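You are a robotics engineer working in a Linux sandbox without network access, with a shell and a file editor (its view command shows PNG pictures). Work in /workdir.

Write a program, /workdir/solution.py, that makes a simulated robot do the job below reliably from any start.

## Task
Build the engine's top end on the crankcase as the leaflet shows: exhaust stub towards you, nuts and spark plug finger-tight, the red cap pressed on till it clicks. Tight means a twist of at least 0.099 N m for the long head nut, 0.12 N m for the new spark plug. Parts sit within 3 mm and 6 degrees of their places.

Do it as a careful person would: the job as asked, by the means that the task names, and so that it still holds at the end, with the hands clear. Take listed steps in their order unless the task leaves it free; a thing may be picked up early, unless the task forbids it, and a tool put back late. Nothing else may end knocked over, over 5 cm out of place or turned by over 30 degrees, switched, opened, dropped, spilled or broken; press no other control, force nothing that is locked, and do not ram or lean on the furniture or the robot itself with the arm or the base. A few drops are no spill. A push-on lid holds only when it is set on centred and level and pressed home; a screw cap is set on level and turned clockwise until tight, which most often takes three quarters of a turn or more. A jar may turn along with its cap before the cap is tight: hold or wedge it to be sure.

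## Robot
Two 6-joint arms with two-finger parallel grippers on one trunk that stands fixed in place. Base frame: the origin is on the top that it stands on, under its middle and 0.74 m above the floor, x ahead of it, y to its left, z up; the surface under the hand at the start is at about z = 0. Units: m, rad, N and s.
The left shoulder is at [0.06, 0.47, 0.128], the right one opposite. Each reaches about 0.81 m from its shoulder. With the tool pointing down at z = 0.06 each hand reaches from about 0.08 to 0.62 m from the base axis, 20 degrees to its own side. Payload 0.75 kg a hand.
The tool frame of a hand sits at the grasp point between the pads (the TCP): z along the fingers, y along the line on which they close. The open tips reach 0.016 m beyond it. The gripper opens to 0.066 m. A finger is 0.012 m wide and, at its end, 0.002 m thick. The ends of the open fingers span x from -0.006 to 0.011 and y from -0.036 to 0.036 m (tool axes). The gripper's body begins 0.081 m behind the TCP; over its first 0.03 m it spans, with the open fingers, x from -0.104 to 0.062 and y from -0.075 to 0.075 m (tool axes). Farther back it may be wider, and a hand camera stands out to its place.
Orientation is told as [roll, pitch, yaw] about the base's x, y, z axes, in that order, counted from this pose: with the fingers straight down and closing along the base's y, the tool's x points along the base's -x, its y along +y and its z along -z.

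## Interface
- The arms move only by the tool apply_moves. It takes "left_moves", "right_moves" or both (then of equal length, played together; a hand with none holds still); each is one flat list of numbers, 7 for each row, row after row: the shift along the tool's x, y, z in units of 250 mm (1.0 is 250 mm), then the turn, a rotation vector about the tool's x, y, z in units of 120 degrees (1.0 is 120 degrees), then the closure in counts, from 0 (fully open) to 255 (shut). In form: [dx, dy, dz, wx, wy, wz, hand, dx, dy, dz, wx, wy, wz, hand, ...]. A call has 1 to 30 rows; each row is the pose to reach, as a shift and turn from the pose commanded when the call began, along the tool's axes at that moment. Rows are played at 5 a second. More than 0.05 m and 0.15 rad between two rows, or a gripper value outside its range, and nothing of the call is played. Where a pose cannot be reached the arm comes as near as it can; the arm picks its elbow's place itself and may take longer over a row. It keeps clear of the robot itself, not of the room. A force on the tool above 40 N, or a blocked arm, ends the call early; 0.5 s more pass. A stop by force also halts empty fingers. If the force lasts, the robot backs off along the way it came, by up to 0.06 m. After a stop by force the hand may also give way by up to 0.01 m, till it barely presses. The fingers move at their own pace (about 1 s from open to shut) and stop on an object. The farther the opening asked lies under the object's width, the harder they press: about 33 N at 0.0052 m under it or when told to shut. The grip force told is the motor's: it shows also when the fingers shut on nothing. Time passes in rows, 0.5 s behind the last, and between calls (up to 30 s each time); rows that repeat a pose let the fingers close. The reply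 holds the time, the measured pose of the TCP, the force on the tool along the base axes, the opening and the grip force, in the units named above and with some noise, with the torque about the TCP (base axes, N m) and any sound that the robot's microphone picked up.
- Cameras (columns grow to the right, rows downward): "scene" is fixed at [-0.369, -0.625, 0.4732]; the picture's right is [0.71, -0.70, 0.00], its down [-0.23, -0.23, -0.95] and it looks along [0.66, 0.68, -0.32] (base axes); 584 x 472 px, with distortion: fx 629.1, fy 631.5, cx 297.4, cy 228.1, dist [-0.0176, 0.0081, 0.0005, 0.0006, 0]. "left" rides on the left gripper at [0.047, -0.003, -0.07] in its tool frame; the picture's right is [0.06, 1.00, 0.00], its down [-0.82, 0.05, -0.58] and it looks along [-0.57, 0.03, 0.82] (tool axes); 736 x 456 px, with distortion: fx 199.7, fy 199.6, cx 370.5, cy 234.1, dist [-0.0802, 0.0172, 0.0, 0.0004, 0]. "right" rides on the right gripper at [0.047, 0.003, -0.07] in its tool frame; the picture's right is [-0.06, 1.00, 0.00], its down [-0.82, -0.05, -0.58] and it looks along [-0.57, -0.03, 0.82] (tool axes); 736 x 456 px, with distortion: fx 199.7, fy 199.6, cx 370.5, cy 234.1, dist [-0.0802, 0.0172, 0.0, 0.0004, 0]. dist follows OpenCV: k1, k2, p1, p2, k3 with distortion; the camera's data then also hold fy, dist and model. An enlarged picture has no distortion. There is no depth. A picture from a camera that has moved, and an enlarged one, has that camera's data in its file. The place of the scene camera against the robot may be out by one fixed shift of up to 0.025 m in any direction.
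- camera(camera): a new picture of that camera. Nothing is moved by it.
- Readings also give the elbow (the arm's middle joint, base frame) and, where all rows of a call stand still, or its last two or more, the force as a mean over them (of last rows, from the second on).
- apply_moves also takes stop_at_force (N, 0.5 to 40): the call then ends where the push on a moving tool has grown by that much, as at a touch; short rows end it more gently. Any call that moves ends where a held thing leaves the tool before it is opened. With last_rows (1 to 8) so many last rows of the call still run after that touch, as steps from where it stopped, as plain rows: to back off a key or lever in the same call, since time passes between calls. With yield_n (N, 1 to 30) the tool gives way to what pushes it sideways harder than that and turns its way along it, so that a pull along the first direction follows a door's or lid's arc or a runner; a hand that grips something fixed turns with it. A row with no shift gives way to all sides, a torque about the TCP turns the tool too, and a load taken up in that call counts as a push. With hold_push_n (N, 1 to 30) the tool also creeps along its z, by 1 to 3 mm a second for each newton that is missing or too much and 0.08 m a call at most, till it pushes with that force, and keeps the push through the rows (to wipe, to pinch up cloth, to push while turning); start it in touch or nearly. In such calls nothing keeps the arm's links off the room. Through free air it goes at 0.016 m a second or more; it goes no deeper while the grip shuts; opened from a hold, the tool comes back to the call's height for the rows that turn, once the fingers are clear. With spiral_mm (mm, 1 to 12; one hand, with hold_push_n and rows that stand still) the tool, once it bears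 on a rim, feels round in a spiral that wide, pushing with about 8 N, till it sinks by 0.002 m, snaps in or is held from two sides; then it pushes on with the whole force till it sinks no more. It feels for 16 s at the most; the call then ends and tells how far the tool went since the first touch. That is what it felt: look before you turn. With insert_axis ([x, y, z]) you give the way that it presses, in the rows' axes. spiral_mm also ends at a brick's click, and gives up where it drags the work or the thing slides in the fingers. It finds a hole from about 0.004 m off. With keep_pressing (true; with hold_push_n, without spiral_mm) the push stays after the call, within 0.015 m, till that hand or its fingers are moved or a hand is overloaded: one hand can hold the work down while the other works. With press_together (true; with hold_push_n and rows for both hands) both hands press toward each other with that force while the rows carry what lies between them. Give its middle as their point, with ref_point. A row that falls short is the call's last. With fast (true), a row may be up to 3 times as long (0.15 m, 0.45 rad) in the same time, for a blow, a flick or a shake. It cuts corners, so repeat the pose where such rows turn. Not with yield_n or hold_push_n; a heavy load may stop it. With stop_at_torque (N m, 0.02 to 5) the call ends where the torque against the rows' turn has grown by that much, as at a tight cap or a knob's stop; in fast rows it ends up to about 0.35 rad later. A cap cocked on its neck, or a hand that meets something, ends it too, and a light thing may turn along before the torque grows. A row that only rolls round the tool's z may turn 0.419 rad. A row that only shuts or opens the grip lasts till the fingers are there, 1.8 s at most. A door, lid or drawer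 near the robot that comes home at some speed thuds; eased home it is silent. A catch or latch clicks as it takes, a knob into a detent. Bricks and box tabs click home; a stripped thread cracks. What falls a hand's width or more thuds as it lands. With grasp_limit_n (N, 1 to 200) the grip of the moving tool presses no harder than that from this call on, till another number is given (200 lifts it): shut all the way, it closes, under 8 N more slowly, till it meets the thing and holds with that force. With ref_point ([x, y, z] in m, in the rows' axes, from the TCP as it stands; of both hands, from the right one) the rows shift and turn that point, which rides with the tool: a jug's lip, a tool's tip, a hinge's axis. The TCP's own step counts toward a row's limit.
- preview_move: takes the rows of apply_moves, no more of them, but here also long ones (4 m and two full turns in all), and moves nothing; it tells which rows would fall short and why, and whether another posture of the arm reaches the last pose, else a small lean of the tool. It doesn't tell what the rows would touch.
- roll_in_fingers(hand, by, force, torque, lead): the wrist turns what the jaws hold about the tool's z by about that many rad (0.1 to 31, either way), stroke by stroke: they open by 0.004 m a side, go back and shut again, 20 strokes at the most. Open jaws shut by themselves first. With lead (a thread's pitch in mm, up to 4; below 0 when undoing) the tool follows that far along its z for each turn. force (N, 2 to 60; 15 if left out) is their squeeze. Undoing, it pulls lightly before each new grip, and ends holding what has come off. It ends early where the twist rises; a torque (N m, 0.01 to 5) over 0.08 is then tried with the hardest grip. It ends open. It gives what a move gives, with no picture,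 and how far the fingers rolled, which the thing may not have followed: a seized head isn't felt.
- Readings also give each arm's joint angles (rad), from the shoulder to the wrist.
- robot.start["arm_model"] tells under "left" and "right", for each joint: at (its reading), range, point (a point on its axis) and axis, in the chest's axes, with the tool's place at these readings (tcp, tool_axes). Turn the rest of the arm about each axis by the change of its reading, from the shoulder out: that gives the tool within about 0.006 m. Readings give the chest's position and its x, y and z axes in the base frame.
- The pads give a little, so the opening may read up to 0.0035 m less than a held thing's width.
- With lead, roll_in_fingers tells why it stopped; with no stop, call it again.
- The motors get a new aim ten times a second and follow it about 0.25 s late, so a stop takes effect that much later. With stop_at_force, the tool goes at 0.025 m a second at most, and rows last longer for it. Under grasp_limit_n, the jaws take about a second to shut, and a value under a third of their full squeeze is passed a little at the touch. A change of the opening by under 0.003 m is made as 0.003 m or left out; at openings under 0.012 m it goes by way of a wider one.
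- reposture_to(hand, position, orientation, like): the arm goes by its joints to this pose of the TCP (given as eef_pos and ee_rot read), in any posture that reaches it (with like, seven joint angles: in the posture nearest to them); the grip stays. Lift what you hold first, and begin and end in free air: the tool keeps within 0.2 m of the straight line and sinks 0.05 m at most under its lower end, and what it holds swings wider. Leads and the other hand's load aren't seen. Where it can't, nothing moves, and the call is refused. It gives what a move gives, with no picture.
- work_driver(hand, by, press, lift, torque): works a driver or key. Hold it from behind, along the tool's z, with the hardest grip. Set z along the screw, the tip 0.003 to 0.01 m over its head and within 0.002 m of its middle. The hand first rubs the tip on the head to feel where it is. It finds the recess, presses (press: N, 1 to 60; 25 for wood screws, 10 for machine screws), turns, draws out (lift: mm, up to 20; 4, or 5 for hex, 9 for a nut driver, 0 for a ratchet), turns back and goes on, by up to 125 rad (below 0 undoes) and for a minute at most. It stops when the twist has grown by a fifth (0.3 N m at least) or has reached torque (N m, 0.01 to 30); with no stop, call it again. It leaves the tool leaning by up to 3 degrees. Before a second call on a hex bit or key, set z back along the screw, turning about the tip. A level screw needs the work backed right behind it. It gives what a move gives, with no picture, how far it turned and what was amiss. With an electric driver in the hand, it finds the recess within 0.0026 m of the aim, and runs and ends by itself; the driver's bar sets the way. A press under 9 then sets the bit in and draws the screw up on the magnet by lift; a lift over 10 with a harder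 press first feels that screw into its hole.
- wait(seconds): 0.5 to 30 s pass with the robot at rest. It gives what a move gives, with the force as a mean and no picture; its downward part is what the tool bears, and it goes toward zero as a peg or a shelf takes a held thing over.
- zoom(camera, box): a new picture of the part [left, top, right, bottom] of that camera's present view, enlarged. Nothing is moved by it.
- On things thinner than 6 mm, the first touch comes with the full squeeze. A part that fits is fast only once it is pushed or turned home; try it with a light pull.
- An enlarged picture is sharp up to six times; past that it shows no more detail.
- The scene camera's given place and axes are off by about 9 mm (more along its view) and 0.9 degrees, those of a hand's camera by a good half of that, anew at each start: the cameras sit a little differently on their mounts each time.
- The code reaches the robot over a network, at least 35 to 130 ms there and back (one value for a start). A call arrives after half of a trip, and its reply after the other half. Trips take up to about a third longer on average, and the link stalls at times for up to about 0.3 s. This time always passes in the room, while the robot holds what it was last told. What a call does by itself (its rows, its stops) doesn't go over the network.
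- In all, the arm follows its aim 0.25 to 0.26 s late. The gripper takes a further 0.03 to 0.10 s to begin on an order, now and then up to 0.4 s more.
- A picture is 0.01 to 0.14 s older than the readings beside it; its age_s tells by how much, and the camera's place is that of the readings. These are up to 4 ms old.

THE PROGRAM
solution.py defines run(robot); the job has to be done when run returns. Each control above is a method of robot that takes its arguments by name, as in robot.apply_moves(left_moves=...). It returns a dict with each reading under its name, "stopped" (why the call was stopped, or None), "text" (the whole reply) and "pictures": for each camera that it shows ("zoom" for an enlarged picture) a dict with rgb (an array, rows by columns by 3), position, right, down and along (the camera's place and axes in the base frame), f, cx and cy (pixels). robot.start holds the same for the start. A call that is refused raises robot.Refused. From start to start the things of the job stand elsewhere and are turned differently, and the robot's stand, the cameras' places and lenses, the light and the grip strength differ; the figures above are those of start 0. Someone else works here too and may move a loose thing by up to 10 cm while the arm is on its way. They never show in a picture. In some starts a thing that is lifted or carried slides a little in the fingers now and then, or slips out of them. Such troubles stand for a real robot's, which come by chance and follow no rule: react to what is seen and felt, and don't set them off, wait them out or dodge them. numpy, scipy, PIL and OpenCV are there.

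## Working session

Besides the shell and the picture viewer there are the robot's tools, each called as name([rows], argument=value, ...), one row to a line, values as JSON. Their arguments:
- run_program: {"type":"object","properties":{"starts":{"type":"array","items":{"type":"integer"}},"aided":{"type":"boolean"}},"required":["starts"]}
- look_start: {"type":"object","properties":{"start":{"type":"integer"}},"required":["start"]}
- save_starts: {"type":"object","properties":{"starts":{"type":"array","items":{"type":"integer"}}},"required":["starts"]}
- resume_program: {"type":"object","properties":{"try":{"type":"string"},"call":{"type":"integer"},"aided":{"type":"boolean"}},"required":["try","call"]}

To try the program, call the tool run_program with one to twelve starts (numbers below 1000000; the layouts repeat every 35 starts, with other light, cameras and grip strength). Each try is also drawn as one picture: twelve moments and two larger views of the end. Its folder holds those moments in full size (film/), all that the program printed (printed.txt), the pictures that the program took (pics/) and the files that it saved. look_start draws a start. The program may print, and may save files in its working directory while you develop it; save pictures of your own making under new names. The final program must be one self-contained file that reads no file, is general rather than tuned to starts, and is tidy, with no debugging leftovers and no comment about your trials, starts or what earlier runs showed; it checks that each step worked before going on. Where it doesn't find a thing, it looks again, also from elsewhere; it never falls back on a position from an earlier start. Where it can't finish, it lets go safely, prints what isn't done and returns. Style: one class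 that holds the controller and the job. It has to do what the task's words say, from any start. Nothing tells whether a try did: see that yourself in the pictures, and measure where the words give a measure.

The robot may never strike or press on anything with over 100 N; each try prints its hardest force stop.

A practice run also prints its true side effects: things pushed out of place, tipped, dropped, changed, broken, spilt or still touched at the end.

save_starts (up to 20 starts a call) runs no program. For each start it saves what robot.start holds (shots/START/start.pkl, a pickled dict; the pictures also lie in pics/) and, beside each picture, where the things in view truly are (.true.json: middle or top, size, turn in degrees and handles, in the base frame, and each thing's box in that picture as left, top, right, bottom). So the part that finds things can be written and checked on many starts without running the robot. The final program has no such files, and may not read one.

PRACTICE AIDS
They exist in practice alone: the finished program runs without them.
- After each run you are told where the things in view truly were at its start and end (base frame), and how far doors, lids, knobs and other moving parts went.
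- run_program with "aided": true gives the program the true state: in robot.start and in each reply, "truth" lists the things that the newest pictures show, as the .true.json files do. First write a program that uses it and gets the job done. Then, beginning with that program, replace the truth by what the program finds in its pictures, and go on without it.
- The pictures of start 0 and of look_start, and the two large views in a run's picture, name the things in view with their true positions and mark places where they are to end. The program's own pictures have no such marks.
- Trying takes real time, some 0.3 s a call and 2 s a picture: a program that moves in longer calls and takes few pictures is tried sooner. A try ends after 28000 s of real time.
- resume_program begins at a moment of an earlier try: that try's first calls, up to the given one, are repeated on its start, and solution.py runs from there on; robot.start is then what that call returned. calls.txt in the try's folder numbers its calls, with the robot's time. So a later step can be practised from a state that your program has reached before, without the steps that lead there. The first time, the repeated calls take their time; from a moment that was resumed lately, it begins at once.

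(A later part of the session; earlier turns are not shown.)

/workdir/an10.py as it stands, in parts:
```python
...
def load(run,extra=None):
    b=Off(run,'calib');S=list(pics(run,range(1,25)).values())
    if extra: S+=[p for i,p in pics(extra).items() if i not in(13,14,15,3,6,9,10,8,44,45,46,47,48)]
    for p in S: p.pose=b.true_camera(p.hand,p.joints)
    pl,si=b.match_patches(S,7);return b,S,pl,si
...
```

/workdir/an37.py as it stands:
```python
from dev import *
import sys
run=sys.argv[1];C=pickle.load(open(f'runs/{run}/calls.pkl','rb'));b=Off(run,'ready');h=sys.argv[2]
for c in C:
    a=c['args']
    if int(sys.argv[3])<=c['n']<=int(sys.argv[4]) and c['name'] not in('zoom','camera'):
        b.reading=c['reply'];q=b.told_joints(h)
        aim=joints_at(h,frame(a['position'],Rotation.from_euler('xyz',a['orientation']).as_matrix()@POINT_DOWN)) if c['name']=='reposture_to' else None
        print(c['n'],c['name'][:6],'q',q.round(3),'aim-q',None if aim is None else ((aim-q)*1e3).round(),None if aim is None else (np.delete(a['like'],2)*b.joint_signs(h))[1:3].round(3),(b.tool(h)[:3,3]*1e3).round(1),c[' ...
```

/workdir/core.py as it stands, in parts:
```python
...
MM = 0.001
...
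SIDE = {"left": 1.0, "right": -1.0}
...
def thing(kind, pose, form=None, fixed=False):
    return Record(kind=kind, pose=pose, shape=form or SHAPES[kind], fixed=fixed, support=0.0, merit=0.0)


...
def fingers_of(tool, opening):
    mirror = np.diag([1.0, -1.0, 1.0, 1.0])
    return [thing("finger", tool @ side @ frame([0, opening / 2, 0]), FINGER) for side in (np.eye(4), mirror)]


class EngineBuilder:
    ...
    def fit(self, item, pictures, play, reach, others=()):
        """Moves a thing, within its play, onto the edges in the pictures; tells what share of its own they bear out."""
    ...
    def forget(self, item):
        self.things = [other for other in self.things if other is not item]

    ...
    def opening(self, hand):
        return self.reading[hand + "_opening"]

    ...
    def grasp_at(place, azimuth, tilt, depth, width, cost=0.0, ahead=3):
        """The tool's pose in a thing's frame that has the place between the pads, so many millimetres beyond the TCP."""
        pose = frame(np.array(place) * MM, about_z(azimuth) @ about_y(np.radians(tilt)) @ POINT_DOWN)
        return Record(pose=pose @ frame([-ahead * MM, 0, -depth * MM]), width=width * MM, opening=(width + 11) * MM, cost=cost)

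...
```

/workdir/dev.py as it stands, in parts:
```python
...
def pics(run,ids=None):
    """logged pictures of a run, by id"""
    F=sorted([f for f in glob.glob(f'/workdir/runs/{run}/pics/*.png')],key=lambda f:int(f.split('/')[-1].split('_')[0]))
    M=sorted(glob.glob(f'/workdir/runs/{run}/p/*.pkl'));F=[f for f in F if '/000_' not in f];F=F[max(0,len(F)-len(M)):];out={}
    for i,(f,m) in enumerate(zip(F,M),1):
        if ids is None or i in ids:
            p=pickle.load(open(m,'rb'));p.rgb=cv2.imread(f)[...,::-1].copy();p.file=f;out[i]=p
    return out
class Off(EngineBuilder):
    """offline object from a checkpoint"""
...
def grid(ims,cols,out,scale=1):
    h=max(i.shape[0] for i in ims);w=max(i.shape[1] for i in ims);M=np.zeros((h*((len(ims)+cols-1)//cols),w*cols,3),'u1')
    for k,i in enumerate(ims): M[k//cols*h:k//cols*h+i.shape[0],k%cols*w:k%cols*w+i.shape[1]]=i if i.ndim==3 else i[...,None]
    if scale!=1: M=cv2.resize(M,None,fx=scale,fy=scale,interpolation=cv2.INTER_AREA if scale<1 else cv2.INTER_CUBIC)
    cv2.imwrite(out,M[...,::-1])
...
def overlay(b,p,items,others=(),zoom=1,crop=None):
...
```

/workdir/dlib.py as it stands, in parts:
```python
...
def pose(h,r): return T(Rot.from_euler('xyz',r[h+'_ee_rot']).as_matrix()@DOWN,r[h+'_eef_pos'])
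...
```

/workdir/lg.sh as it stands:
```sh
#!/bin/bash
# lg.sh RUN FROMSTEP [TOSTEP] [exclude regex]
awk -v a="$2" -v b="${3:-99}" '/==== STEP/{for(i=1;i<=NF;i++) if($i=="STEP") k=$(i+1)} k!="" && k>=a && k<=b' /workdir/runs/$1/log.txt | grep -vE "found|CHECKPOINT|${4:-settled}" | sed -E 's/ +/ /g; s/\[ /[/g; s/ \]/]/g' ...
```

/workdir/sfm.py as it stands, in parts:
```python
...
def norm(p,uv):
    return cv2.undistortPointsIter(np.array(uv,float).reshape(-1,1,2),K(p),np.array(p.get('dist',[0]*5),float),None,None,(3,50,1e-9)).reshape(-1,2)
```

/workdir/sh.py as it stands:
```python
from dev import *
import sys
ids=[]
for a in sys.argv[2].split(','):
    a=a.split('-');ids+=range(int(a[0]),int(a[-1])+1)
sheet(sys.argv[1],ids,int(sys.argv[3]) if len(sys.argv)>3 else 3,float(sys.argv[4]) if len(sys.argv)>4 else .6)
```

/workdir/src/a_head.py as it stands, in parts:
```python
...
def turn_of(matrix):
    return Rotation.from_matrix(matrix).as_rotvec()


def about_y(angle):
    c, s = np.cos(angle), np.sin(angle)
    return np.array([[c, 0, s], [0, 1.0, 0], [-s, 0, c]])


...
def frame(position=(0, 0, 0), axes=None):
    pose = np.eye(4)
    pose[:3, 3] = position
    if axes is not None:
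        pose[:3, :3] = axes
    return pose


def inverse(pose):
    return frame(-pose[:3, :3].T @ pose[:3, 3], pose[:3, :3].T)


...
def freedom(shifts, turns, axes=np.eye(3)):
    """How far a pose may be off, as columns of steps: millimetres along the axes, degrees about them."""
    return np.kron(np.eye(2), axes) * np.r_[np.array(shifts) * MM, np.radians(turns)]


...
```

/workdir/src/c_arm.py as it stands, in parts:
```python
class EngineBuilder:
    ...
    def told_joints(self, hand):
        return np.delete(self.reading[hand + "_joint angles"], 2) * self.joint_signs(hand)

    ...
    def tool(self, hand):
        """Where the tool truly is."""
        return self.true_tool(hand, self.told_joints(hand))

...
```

```bash
cd /workdir; sed -n 1,150p src/f_chart.py | grep -n "def " ; grep -n "def play_of" -A22 src/f_chart.py; grep -n "def resting" -A28 src/f_chart.py; grep -n "def best_fit" -A16 src/f_chart.py; grep -n "def survey" -A40 src/d_calib.py | head -70; ./lg.sh 023_start1 7 7 XXX; ./lg.sh 023_start0 3 3 XXX | head -40
```

```text
4:    def unblocked(picture, blockers):
14:    def chart(self, pictures, cell, height, blockers=()):
41:    def best_views(pictures, point, count):
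43:        def merit(picture):
52:    def matches(chart, field, stencil, yaws, count, apart):
68:    def outline_matches(self, kind, chart, count):
75:        def stencil(yaw):
85:    def draw(canvas, item, corner, cell, value, solids=slice(None)):
92:    def patch_matches(self, kind, lying, chart, field, count):
96:        def stencil(yaw):
105:    def ground(self, points):
114:    def resting(self, kind, place, yaw, lying=False, roll=0.0):
125:    def play_of(item, shift):
135:    def best_fit(self, rivals, pictures, shift=3):
143:    def find_fixtures(self, pictures):
125:    def play_of(item, shift):
126-        """How far a resting thing may be off, given how far its place may be."""
127-        if is_upright(item):
128-            return freedom([shift, shift, min(shift, 1)], [0, 0, 0 if item.kind in ("dowel", "washer", "cap") else 1.5 * shift])
129-        axis = item.pose[:3, 2]
130-        level = unit(np.cross(UP, axis))
131-        leaning = 1 + 2 * (abs(axis[2]) > 0.05)
132-        return freedom([shift, shift, min(shift, 1)], [2 * leaning * (item.kind in ("nut", "plug")), leaning, 2 * shift],
133-                       np.c_[axis, level, np.cross(axis, level)])
134-
135-    def best_fit(self, rivals, pictures, shift=3):
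136-        """Of several guesses at a thing, the one that the pictures bear out best."""
137-        views = self.best_views(pictures, middle_of(rivals[0]), 3)
138-        for item in rivals:
139-            others = [other for other in self.things if np.linalg.norm(middle_of(other) - middle_of(item)) < other.shape.radius + 0.1]
140-            item.support = self.fit(item, views, self.play_of(item, shift), 2 * shift * MM, others) if views else 0.3
141-        return max(rivals, key=lambda item: item.support)
142-
143-    def find_fixtures(self, pictures):
144-        """Finds the crankcase and the leaflet, which stay where they are."""
145-        self.things = self.things[:3]
146-        for kind in ("leaflet", "crankcase"):
147-            _, place, yaw = self.outline_matches(kind, self.chart(pictures, 2 * MM, LARGE[kind][0] * MM), 1)[0]
114:    def resting(self, kind, place, yaw, lying=False, roll=0.0):
115-        """A small thing as it comes to rest with its middle over a place."""
116-        edges, options = SHAPES[kind].edges, []
117-        for pitch in np.radians(np.arange(-30, 31, 2) if lying else [0]):
118-            pose = frame([*place, 0], about_z(yaw) @ about_y(lying * np.pi / 2 + pitch) @ about_z(roll)) @ frame(-SHAPES[kind].middle)
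119-            points = carry(pose, edges[:, :3])
120-            lift = (self.ground(points) - points[:, 2] + lying * np.abs(edges[:, 6])).max()
121-            options.append((lift + 4 * MM * abs(pitch), shifted(pose, lift * UP)))
122-        return thing(kind, min(options, key=lambda option: option[0])[1])
123-
124-    @staticmethod
125-    def play_of(item, shift):
126-        """How far a resting thing may be off, given how far its place may be."""
127-        if is_upright(item):
128-            return freedom([shift, shift, min(shift, 1)], [0, 0, 0 if item.kind in ("dowel", "washer", "cap") else 1.5 * shift])
129-        axis = item.pose[:3, 2]
130-        level = unit(np.cross(UP, axis))
131-        leaning = 1 + 2 * (abs(axis[2]) > 0.05)
132-        return freedom([shift, shift, min(shift, 1)], [2 * leaning * (item.kind in ("nut", "plug")), leaning, 2 * shift],
133-                       np.c_[axis, level, np.cross(axis, level)])
134-
135-    def best_fit(self, rivals, pictures, shift=3):
136-        """Of several guesses at a thing, the one that the pictures bear out best."""
137-        views = self.best_views(pictures, middle_of(rivals[0]), 3)
138-        for item in rivals:
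139-            others = [other for other in self.things if np.linalg.norm(middle_of(other) - middle_of(item)) < other.shape.radius + 0.1]
140-            item.support = self.fit(item, views, self.play_of(item, shift), 2 * shift * MM, others) if views else 0.3
141-        return max(rivals, key=lambda item: item.support)
142-
135:    def best_fit(self, rivals, pictures, shift=3):
136-        """Of several guesses at a thing, the one that the pictures bear out best."""
137-        views = self.best_views(pictures, middle_of(rivals[0]), 3)
138-        for item in rivals:
139-            others = [other for other in self.things if np.linalg.norm(middle_of(other) - middle_of(item)) < other.shape.radius + 0.1]
140-            item.support = self.fit(item, views, self.play_of(item, shift), 2 * shift * MM, others) if views else 0.3
141-        return max(rivals, key=lambda item: item.support)
142-
143-    def find_fixtures(self, pictures):
144-        """Finds the crankcase and the leaflet, which stay where they are."""
145-        self.things = self.things[:3]
146-        for kind in ("leaflet", "crankcase"):
147-            _, place, yaw = self.outline_matches(kind, self.chart(pictures, 2 * MM, LARGE[kind][0] * MM), 1)[0]
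148-            self.things.append(thing(kind, frame([*place, 0], about_z(yaw + np.pi * (np.cos(yaw) < 0))), fixed=True))
149-        self.engine = self.things[-1]
150-        support = self.fit(self.engine, self.best_views(pictures, middle_of(self.engine), 6), freedom([3, 3, 0], [0, 0, 3]), 6 * MM)
151-        self.note("engine", support, self.engine.pose[:3, 3], self.engine.pose[1, 0])
3:    def survey_poses(self, hand):
4-        """Tool poses high over the bench that see all of it and turn every joint."""
5-        stations = [(0.30, 0.46, 0.25, 0, 10, 0), (0.41, 0.46, 0.26, 20, 10, -20), (0.42, 0.38, 0.27, 30, 5, -140),
6-                    (0.42, 0.26, 0.27, 25, -20, -130), (0.40, 0.10, 0.26, 10, -20, -30), (0.31, 0.20, 0.29, 0, 20, 40),
7-                    (0.30, 0.06, 0.26, 0, -15, 20), (0.20, 0.06, 0.26, -5, -15, -60), (0.17, 0.10, 0.25, -25, -5, -130),
8-                    (0.16, 0.24, 0.25, -10, 0, -170), (0.24, 0.20, 0.27, 0, -40, -120), (0.32, 0.28, 0.29, 45, -10, -10),
9-                    (0.22, 0.30, 0.28, -15, 15, 50), (0.14, 0.22, 0.27, -30, 10, 0), (0.30, 0.36, 0.27, 25, 35, -60)]
10-        poses = []
11-        for x, y, z, ahead, outward, yaw in stations:
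12-            lean = turn(np.radians([outward * SIDE[hand], -ahead, 0]))
13-            poses.append(frame([x, y * SIDE[hand], z], lean @ about_z(np.radians(yaw) * SIDE[hand]) @ POINT_DOWN))
14-        return poses
15-
16-    def park_pose(self, hand):
17-        return frame([0.27, 0.47 * SIDE[hand], 0.28], POINT_DOWN)
18-
19-    def swing_to(self, hand, pose):
20-        q = self.joints_for(hand, pose)
21-        self.play(hand, self.rows_along(hand, [q]) + [q])
22-
23:    def survey(self):
24-        pictures = []
25-        for hand in SIDE:
26-            self.swing_to(hand, self.park_pose(hand))
27-        for hand in SIDE:
28-            for pose in self.survey_poses(hand):
29-                self.swing_to(hand, pose)
30-                pictures.append(self.picture(hand))
31-            self.swing_to(hand, self.park_pose(hand))
32-        return pictures
33-
34-    @staticmethod
35-    def tint(rgb):
36-        """Colour without brightness: the logarithms of red and of blue over green."""
37-        level = np.log(rgb.astype(np.float32) + 6)
38-        return np.stack([level[..., 0] - level[..., 1], level[..., 2] - level[..., 1]], -1)
39-
40-    def bench_mask(self, picture):
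41-        tint = self.tint(cv2.GaussianBlur(picture.rgb, (0, 0), 1.0))
42-        return np.linalg.norm(tint - self.arms[picture.hand].bench_tint, axis=-1) < 0.14
43-
44-    def learn_bench_tint(self, hand, pictures):
45-        """The bench's green is the commonest colour in the upper part of a hand's pictures."""
46-        tints = np.concatenate([self.tint(cv2.GaussianBlur(p.rgb[:170, 150:-150], (0, 0), 1.5))[::3, ::3].reshape(-1, 2)
47-                                for p in pictures if p.hand == hand])
48-        counts, reds, blues = np.histogram2d(*tints.T, bins=100, range=[[-1, 1], [-1, 1]])
49-        red, blue = np.unravel_index(cv2.GaussianBlur(counts, (0, 0), 2).argmax(), counts.shape)
50-        self.arms[hand].bench_tint = np.float32([reds[red] + 0.01, blues[blue] + 0.01])
51-
52-    def bench_pattern(self, picture, grid):
53-        """The bench's mottling as seen from above, where it shows, and how finely it is resolved there."""
54-        rays = grid - picture.pose[:3, 3].astype(np.float32)
55-        distance = np.linalg.norm(rays, axis=-1)
56-        steep = picture.pose[2, 3] / distance
57-        pixels = project(picture, grid)
58-        clear = cv2.erode(self.bench_mask(picture).astype(np.uint8), np.ones((5, 5), np.uint8))
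59-        mask = (sample(clear, pixels) * (rays @ picture.pose[:3, 2] > 0.4 * distance) * (steep > 0.42)).astype(np.float32)
60-        level = sample(np.log(picture.rgb.mean(-1, dtype=np.float32) + 5), pixels) * mask
61-        fine, coarse = (cv2.GaussianBlur(level, (0, 0), s) / (cv2.GaussianBlur(mask, (0, 0), s) + 1e-4) for s in (1.2, 6))
62-        return np.clip(fine - coarse, -0.12, 0.12) * mask, mask, steep / distance
63-
[390 p109] ==== STEP 7 ('head', (0, 0, 142), 0)
[393 p110] examine head [0.48] True [0.1102 0.0418 0.0164]
[393 p110] plan head left 1.83 14 [-1.45 0.4 1.69 0.02 1.07 -1.46] [-1.04 0.38 1.22 0.02 1.55 -1.01]
[396 p111] look head 0.47 [-1.6 0.7 0.1 0. 0. -2.]
[398 p112] look head 0.51 [-0.3 -0.6 -0.8 0. 0. 0.8]
[398 p112] settled 0 [0.1 -0.9 -0.3 -1.2 -2.6 -0.7]
[399 p112] settled 0 [0.1 -0.2 -0.2 -1.2 -2.6 3.4]
[400 p113] look head 0.52 [-0. -0.1 -0.4 0. 0. -1.7]
[401 p113] closed 0.0315 [-0.1 -0.4 0.6 1.3 -2.6 -1.7]
[404 p114] look head 0.45 [-0.6 0.3 -2.7 -8.5 -30.1 -14.3]
[405 p115] studs 0.43 [0.8 -0.4 0.8 -0.1 -0.3 -3.7]
[415 p115] settled 8 [-0.3 0.3 -0.9 5.5 6.1 -0.5]
[416 p115] lowered [-0.9 -0.6 3.1] [4.7, -9.0, 3.7]
[417 p115] pressed 3 [0.8 0. 0.8] [3.7, -6.5, 15.8] None
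[418 p115] pressed 12 [0.8 0. 0.8] [-2.9, 3.9, 14.0] None
[419 p115] pressed 24 [-0.6 0.4 -8.5] [-1.0, 1.9, 16.9] None
[423 p116] studs 0.19 [0.1 -0.7 1.5 0.2 -0.3 -4.2]
[424 p117] look head 0.2 [0.1 -0.4 1.4 7.4 0. 0.9]
[424 p117] over seat head False 2.0
[236 p74] ==== STEP 3 ('barrel', (0, 0, 70), 0)
[239 p75] examine barrel [0.57] True [0.4018 0.1603 0.0353]
[239 p75] plan barrel left 1.36 112 [-0.71 0.26 1.79 -0.17 0.79 0.42] [-1.13 0.45 1.25 -0.17 1.15 0.46]
[242 p76] look barrel 0.45 [0.5 1.4 0.6 0. 0. -0.6]
[244 p77] look barrel 0.47 [-0.3 0.2 -1. 0. 0. 0.3]
[245 p77] settled 1 [1. 0.1 -0.4 2.2 -6.9 -4.4]
[249 p77] settled 3 [0.2 -0.2 0.1 -4.6 -6.2 2.1]
[250 p78] look barrel 0.52 [0.7 -0.6 1.1 0. 0. 0.8]
[251 p78] closed 0.0205 [-1.8 0.6 -0.8 -4. -7. -1.8]
[254 p79] look barrel 0.53 [0.8 1. -0.6 -28.6 10.1 33.6]
[255 p80] studs 0.57 [0.7 -0.6 0.5 0. -0.1 0.1]
[256 p80] stopped left stopped in row 6 (left hand): the force on the tool passed its limit at 40 N (the readings are from after the stop); the comman
[256 p80] TROUBLE the left arm was stopped: stopped in row 6 (left hand): the force on the tool passed its limit at 40 N (the readings are from after 
[259 p80] stopped left stopped in row 3 (left hand): the force on the tool passed its limit at 40 N (the readings are from after the stop); the comman
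[259 p80] Traceback (most recent call last):
 File "/workdir/core.py", line 1702, in do_step
 item, hand = self.fit_part(kind, seat, clear)
 ~~~~~~~~~~~~~^^^^^^^^^^^^^^^^^^^
 File "/workdir/core.py", line 1650, in fit_part
 tool_for = self.line_up(hand, goal, entry)
 File "/workdir/core.py", line 1550, in line_up
 self.glide(hand, tool_for(entry + 14 * MM))
 ~~~~~~~~~~^^^^^^^^^^^^^^^^^^^^^^^^^^^^^^^^^
 File "/workdir/core.py", line 1280, in glide
 self.move(hand, self.line_to(hand, pose))
 ~~~~~~~~~^^^^^^^^^^^^^^^^^^^^^^^^^^^^^^^^
 File "/workdir/core.py", line 1217, in move
 raise Trouble(f"the {hand} arm was stopped: {stopped}")
core.Trouble: the left arm was stopped: stopped in row 6 (left hand): the force on the tool passed its limit at 40 N (the readings are from after the 

During handling of the above exception, another exception occurred:

Traceback (most recent call last):
 File "solution.py", line 8, in run
 b.note('==== STEP',k,step);b.do_step(*step);b.checkpoint('s%d'%k)
 ~~~~~~~~~^^^^^^^
 File "/workdir/core.py", line 1711, in do_step
 self.recover()
 ~~~~~~~~~~~~^^
 File "/workdir/core.py", line 1675, in recover
```

```bash
cd /workdir; python sh.py 023_start1 110-117 3 .75
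```

```text
(no output)
```

View /workdir/v/a.png

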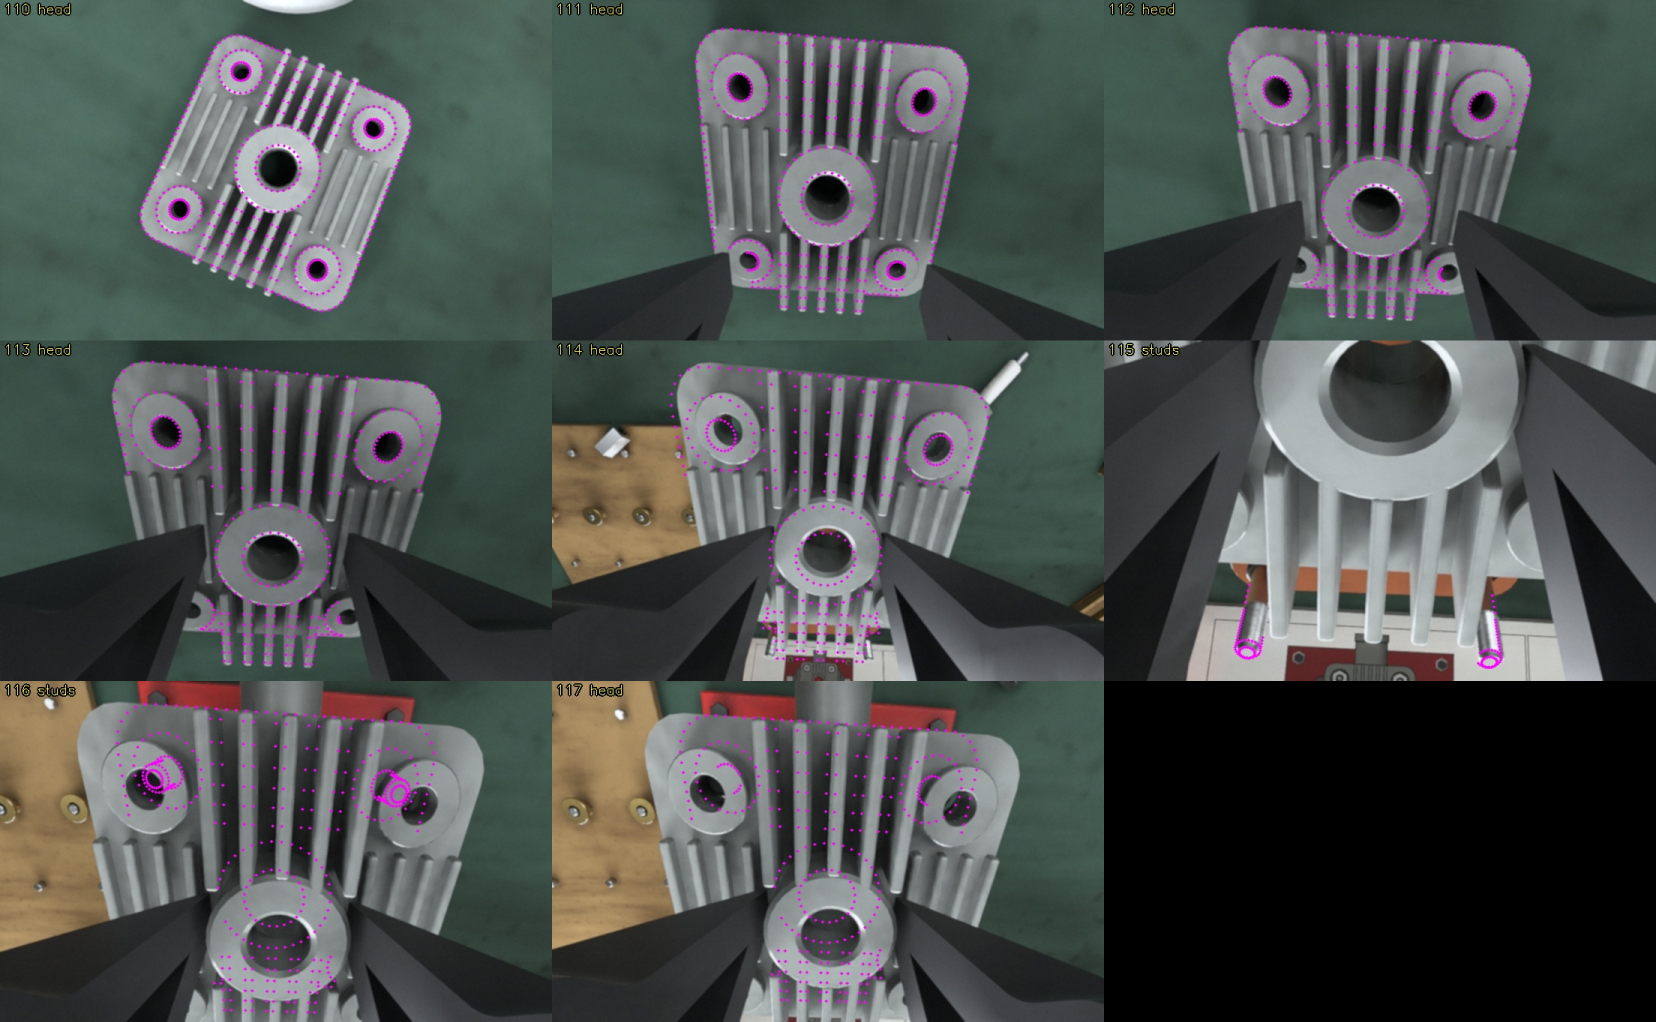

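```bash
cd /workdir; cat > an40.py <<'E'
from dev import *
b=Off('023_start1','s6');P=pics('023_start1',[113,114,116,117])
h=[t for t in b.things if t.kind=='head'][0]
for p in P.values(): p.fingers=fingers_of(p.tool,.036)
p=P[113]
best=None
# head in tool frame: nominal grasp
g=b.grasp_at([0,0,25],0,0,10,31)
ims=[]
for i in (113,114,117):
    p=P[i];res=[]
    for dz in (-8,-4,0,4,8):
      for ry in (-.15,0,.15):
        it=thing('head',p.tool@frame([0,0,dz*MM],about_y(ry))@inverse(g.pose))
        s=b.fit(it,[p],freedom([3,1,3],[2,6,4],p.tool[:3,:3]),5*MM)
        res.append((s,it))
    s,it=max(res,key=lambda r:r[0])
    T=inverse(p.tool)@it.pose@g.pose
    print(i,round(s,2),(T[:3,3]*1e3).round(1),np.degrees(turn_of(T[:3,:3])).round(1),sorted([round(r[0],2) for r in res])[::-1][:6])
    ims.append(overlay(b,p,[it]))
grid(ims,3,'v/a.png',.75)
E
python an40.py; python an37.py 023_start0 left 253 256 | head -30; grep -E "^25[3-7] " runs/023_start0/calls_full.txt | cut -c1-400
```

```text
113 0.54 [ 0.2 -0.3  0.1] [ 0.4 -1.  -0.1] [0.54, 0.54, 0.54, 0.54, 0.54, 0.54]
114 0.5 [0.7 0.4 3.8] [ 0.4 -0.6  0.8] [0.5, 0.5, 0.5, 0.5, 0.5, 0.5]
117 0.53 [ 0.1  0.5 -5.1] [ 0.6  0.  -0.2] [0.53, 0.53, 0.53, 0.52, 0.52, 0.52]
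253 apply_ q [-1.021  0.703  0.426 -0.185  1.735  0.487] aim-q None None [320.6 -29.2 254.9] [-13.0, 21.5, -17.6]
256 apply_ q [-1.044  0.614  0.628 -0.147  1.637  0.478] aim-q None None [311.4 -24.8 242.2] [-12.9, 24.3, -16.7]
253 apply_moves {} 392.2 []
256 apply_moves {} 394.2 ['stops so far: 1, the hardest at 40 N', 'stopped in row 6 (left hand): the force on the tool passed its limit at 40 N (the readings are from after the stop); the commanded pose is now the measured one']
257 reposture_to {'hand': 'left', 'position': [0.31290791845748633, -0.023970286695900053, 0.2614952655288284], 'orientation': [0.013165147793547716, -0.32908533743061974, -1.5566580013637898], 'like': [1.0446572366866824, 0.5858808778038778, 0.0, 0.6239441079770867, 0.1476853758483457, 1.6354533462254208, -0.4782215728717095]} 395.0 ['stops so far: 1, the hardest at 40 N']
```

View /workdir/v/a.png

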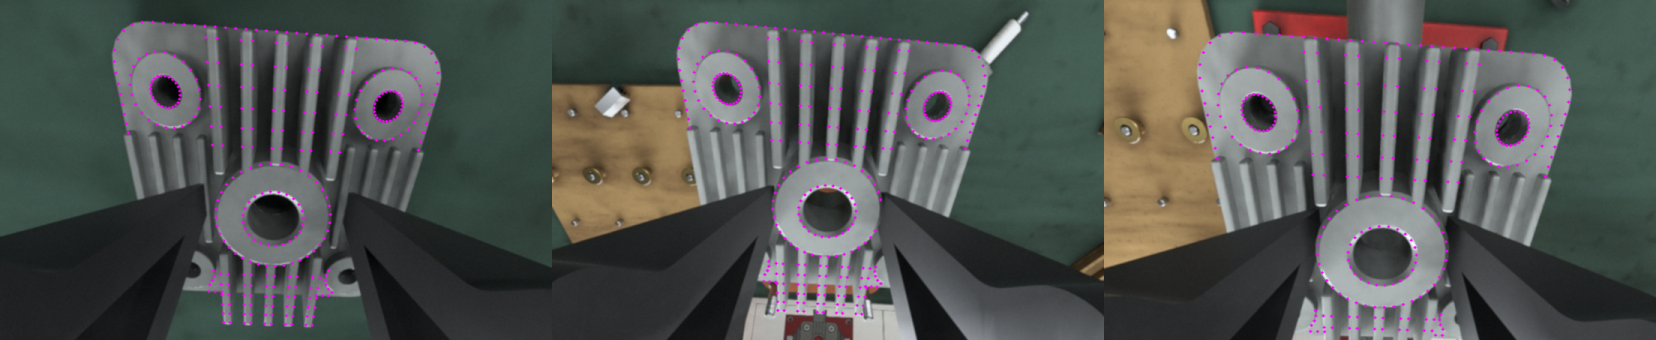

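```bash
cd /workdir
cat > an41.py <<'E'
from dev import *
import sys
for run,cp,c0,c1 in (('023_start0','s2',250,260),('023_start14','s2',0,0)):
    b=Off(run,cp);C=pickle.load(open(f'runs/{run}/calls.pkl','rb'))
    if not c1: c1=C[-1]['n'];c0=c1-10
    bar=[t for t in b.things if t.kind=='barrel'][0];b.forget(bar)
    for c in C:
        if c0<=c['n']<=c1 and c['name'] not in('zoom','camera'):
            b.reading=c['reply']
            for hand in SIDE:
                if hand+'_moves' in c['args'] or c['args'].get('hand')==hand:
                    T=b.tool(hand);print(c['n'],hand,b.told_joints(hand).round(2),(T[:3,3]*1e3).round(),T[:3,2].round(2),c['reply'][hand+'_ft_force'],len(c['args'].get(hand+'_moves',[]))//7,(c['reply']['stopped'] or '')[:20])
# force vs q3 in all runs
R=[]
for run in ('023_start0','023_start1','023_start14','022_start1','022_start14','022_start0'):
    try: C=pickle.load(open(f'runs/{run}/calls.pkl','rb'))
    except: continue
    for c in C:
        for hand in SIDE:
            if hand+'_moves' in c['args']:
                r=c['reply'];R.append((r[hand+'_joint angles'][3],np.linalg.norm(r[hand+'_ft_force']),r[hand+'_joint angles'][5]))
R=np.array(R)
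for a,z in zip([0,.45,.55,.7,.9,1.1,1.4],[.45,.55,.7,.9,1.1,1.4,3]):
    m=(R[:,0]>=a)&(R[:,0]<z)
    if m.any(): print(a,z,m.sum(),np.percentile(R[m,1],[50,90,100]).round(1))
E
python an41.py
```

```text
251 left [-0.71  0.26  1.79 -0.17  0.79  0.43] [389. 154.  70.] [ 0.14 -0.27 -0.95] [0.6, -1.2, 0.1] 1 
252 left [-0.71  0.18  1.63 -0.14  1.06  0.38] [388. 156. 147.] [ 0.13 -0.25 -0.96] [0.5, -1.2, -14.0] 12 
253 left [-1.02  0.7   0.43 -0.18  1.74  0.49] [321. -29. 255.] [-0.   -0.3  -0.95] [-13.0, 21.5, -17.6] 9 
256 left [-1.04  0.61  0.63 -0.15  1.64  0.48] [311. -25. 242.] [ 0.01 -0.28 -0.96] [-12.9, 24.3, -16.7] 11 stopped in row 6 (le
257 left [-1.04  0.62  0.62 -0.15  1.64  0.48] [311. -25. 243.] [ 0.01 -0.28 -0.96] [2.2, -1.9, -0.9] 0 
258 left [-1.04  0.68  0.48 -0.15  1.74  0.46] [312. -25. 250.] [ 0.01 -0.26 -0.97] [-13.7, 23.5, -17.0] 3 
259 left [-1.05  0.67  0.49 -0.15  1.74  0.46] [310. -24. 250.] [ 0.   -0.26 -0.97] [-12.6, 19.4, -17.3] 19 stopped in row 3 (le
238 left [-0.79  0.36  1.62 -0.01  1.18 -1.47] [364. 160.  69.] [ 0.  0. -1.] [-1.6, 2.1, 4.3] 1 
239 left [-0.79  0.29  1.44 -0.01  1.44 -1.47] [364. 161. 151.] [-0.01  0.01 -1.  ] [-0.9, 1.1, -16.0] 12 
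240 left [-1.19  0.58  0.44 -0.01  1.98  1.92] [244.   5. 302.] [ 0.05 -0.13 -0.99] [-6.1, 17.7, -15.7] 30 
241 left [-1.19  0.68  0.43 -0.01  1.99  1.92] [249.  -9. 259.] [ 0.02 -0.06 -1.  ] [2.2, -5.5, 3.2] 1 
244 left [-1.19  0.64  0.54 -0.01  1.94  1.93] [249.  -4. 244.] [ 0.01 -0.02 -1.  ] [-12.2, 31.2, -23.3] 11 stopped in row 3 (le
245 left [-1.19  0.64  0.54 -0.01  1.95  1.93] [248.  -2. 243.] [ 0.01 -0.01 -1.  ] [-9.0, 21.5, -18.4] 0 
246 left [-1.19  0.66  0.44 -0.01  2.    1.93] [248.  -2. 263.] [ 0.02 -0.04 -1.  ] [-6.2, 16.8, -18.8] 3 
247 left [-1.21  0.62  0.52 -0.01  1.98  1.72] [239.   1. 259.] [ 0.01 -0.02 -1.  ] [-11.4, 29.0, -22.9] 27 stopped in row 3 (le
0 0.45 15 [20.6 31.2 32.1]
0.45 0.55 9 [30.9 39.1 40.8]
0.55 0.7 15 [25.8 32.6 34.6]
0.7 0.9 69 [24.5 31.  35.4]
0.9 1.1 73 [16.7 26.  30. ]
1.1 1.4 175 [12.4 22.1 25.9]
1.4 3 730 [ 8.8 15.3 35.4]
```

```bash
cd /workdir
./lg.sh 023_start1 8 8 XXX | head -40; python sh.py 023_start1 118-129 4 .55
```

```text
[424 p117] ==== STEP 8 ('washer', (-28, 28, 160.5), 4)
[428 p118] examine washer [0.66] True [0.3134 -0.1405 0.0194]
[428 p118] plan washer left 4.9 408 [-1.28 0.87 0.98 0.44 0.81 -0.74] [-0.82 0.01 1.85 -0.59 1.02 1.28]
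[432 p119] look washer 0.2 [-1.3 0.3 -0. 0. 0. 0.]
[432 p119] TROUBLE the washer is no longer where it was
[439 p120] examine washer [0.66] True [0.3131 -0.1405 0.0194]
[439 p120] plan washer left 4.94 408 [-1.28 0.87 0.98 0.44 0.81 -0.74] [-0.82 0.01 1.85 -0.59 1.02 1.28]
[442 p121] look washer 0.25 [-3.5 -1.7 0. 0. 0. 0.]
[444 p122] look washer 0.18 [2.8 2.1 0.4 0. 0. 0.]
[444 p122] TROUBLE the washer is no longer where it was
[451 p123] examine washer [0.2] True [0.3097 -0.1404 0.0194]
[490 p141] board 0.79 0.57 [0.341 -0.1155 -0.0004] 0.67575806
[492 p142] examine washer [0.7] True [0.313 -0.1399 0.0201]
[492 p142] plan washer left 4.72 408 [-1.28 0.85 1.02 0.45 0.79 2.38] [-0.81 0.01 1.86 -0.59 1.02 -1.84]
[496 p143] look washer 0.68 [-0.9 0.3 0. 0. 0. 0.]
[498 p144] look washer 0.68 [-0.3 -0. -0. 0. 0. 0.]
[498 p144] settled 0 [-1. 0.4 -0.5 2.6 0.3 -4.6]
[500 p144] settled 1 [0.4 0.2 -0.3 3.4 -2.8 1.7]
[501 p145] look washer 0.77 [0.1 -0.2 -0.1 0. 0. 0.]
[502 p145] closed 0.015 [0.1 -0.3 0.6 4.6 -0.2 1.1]
[506 p146] look washer 0.79 [-0.3 0.9 -0.3 -3.6 0.3 0.]
[507 p147] studs 0.14 [-1.3 -0.4 0.3 -0. -0. 4.7]
[509 p147] settled 1 [-0.3 0.3 -0.1 -3.1 -0.2 0.9]
[510 p148] studs 0.2 [-0.5 2.4 -0.4 0.3 0.2 5.3]
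[510 p148] settled 0 [-0.3 0.3 -0.6 -3.1 -0.2 0.9]
[511 p148] lowered [0.5 -0.3 -0.2] [1.9, -0.2, 5.5]
[512 p148] down [0. 0.3 5.7 -11.6 -7.8 3.4]
```

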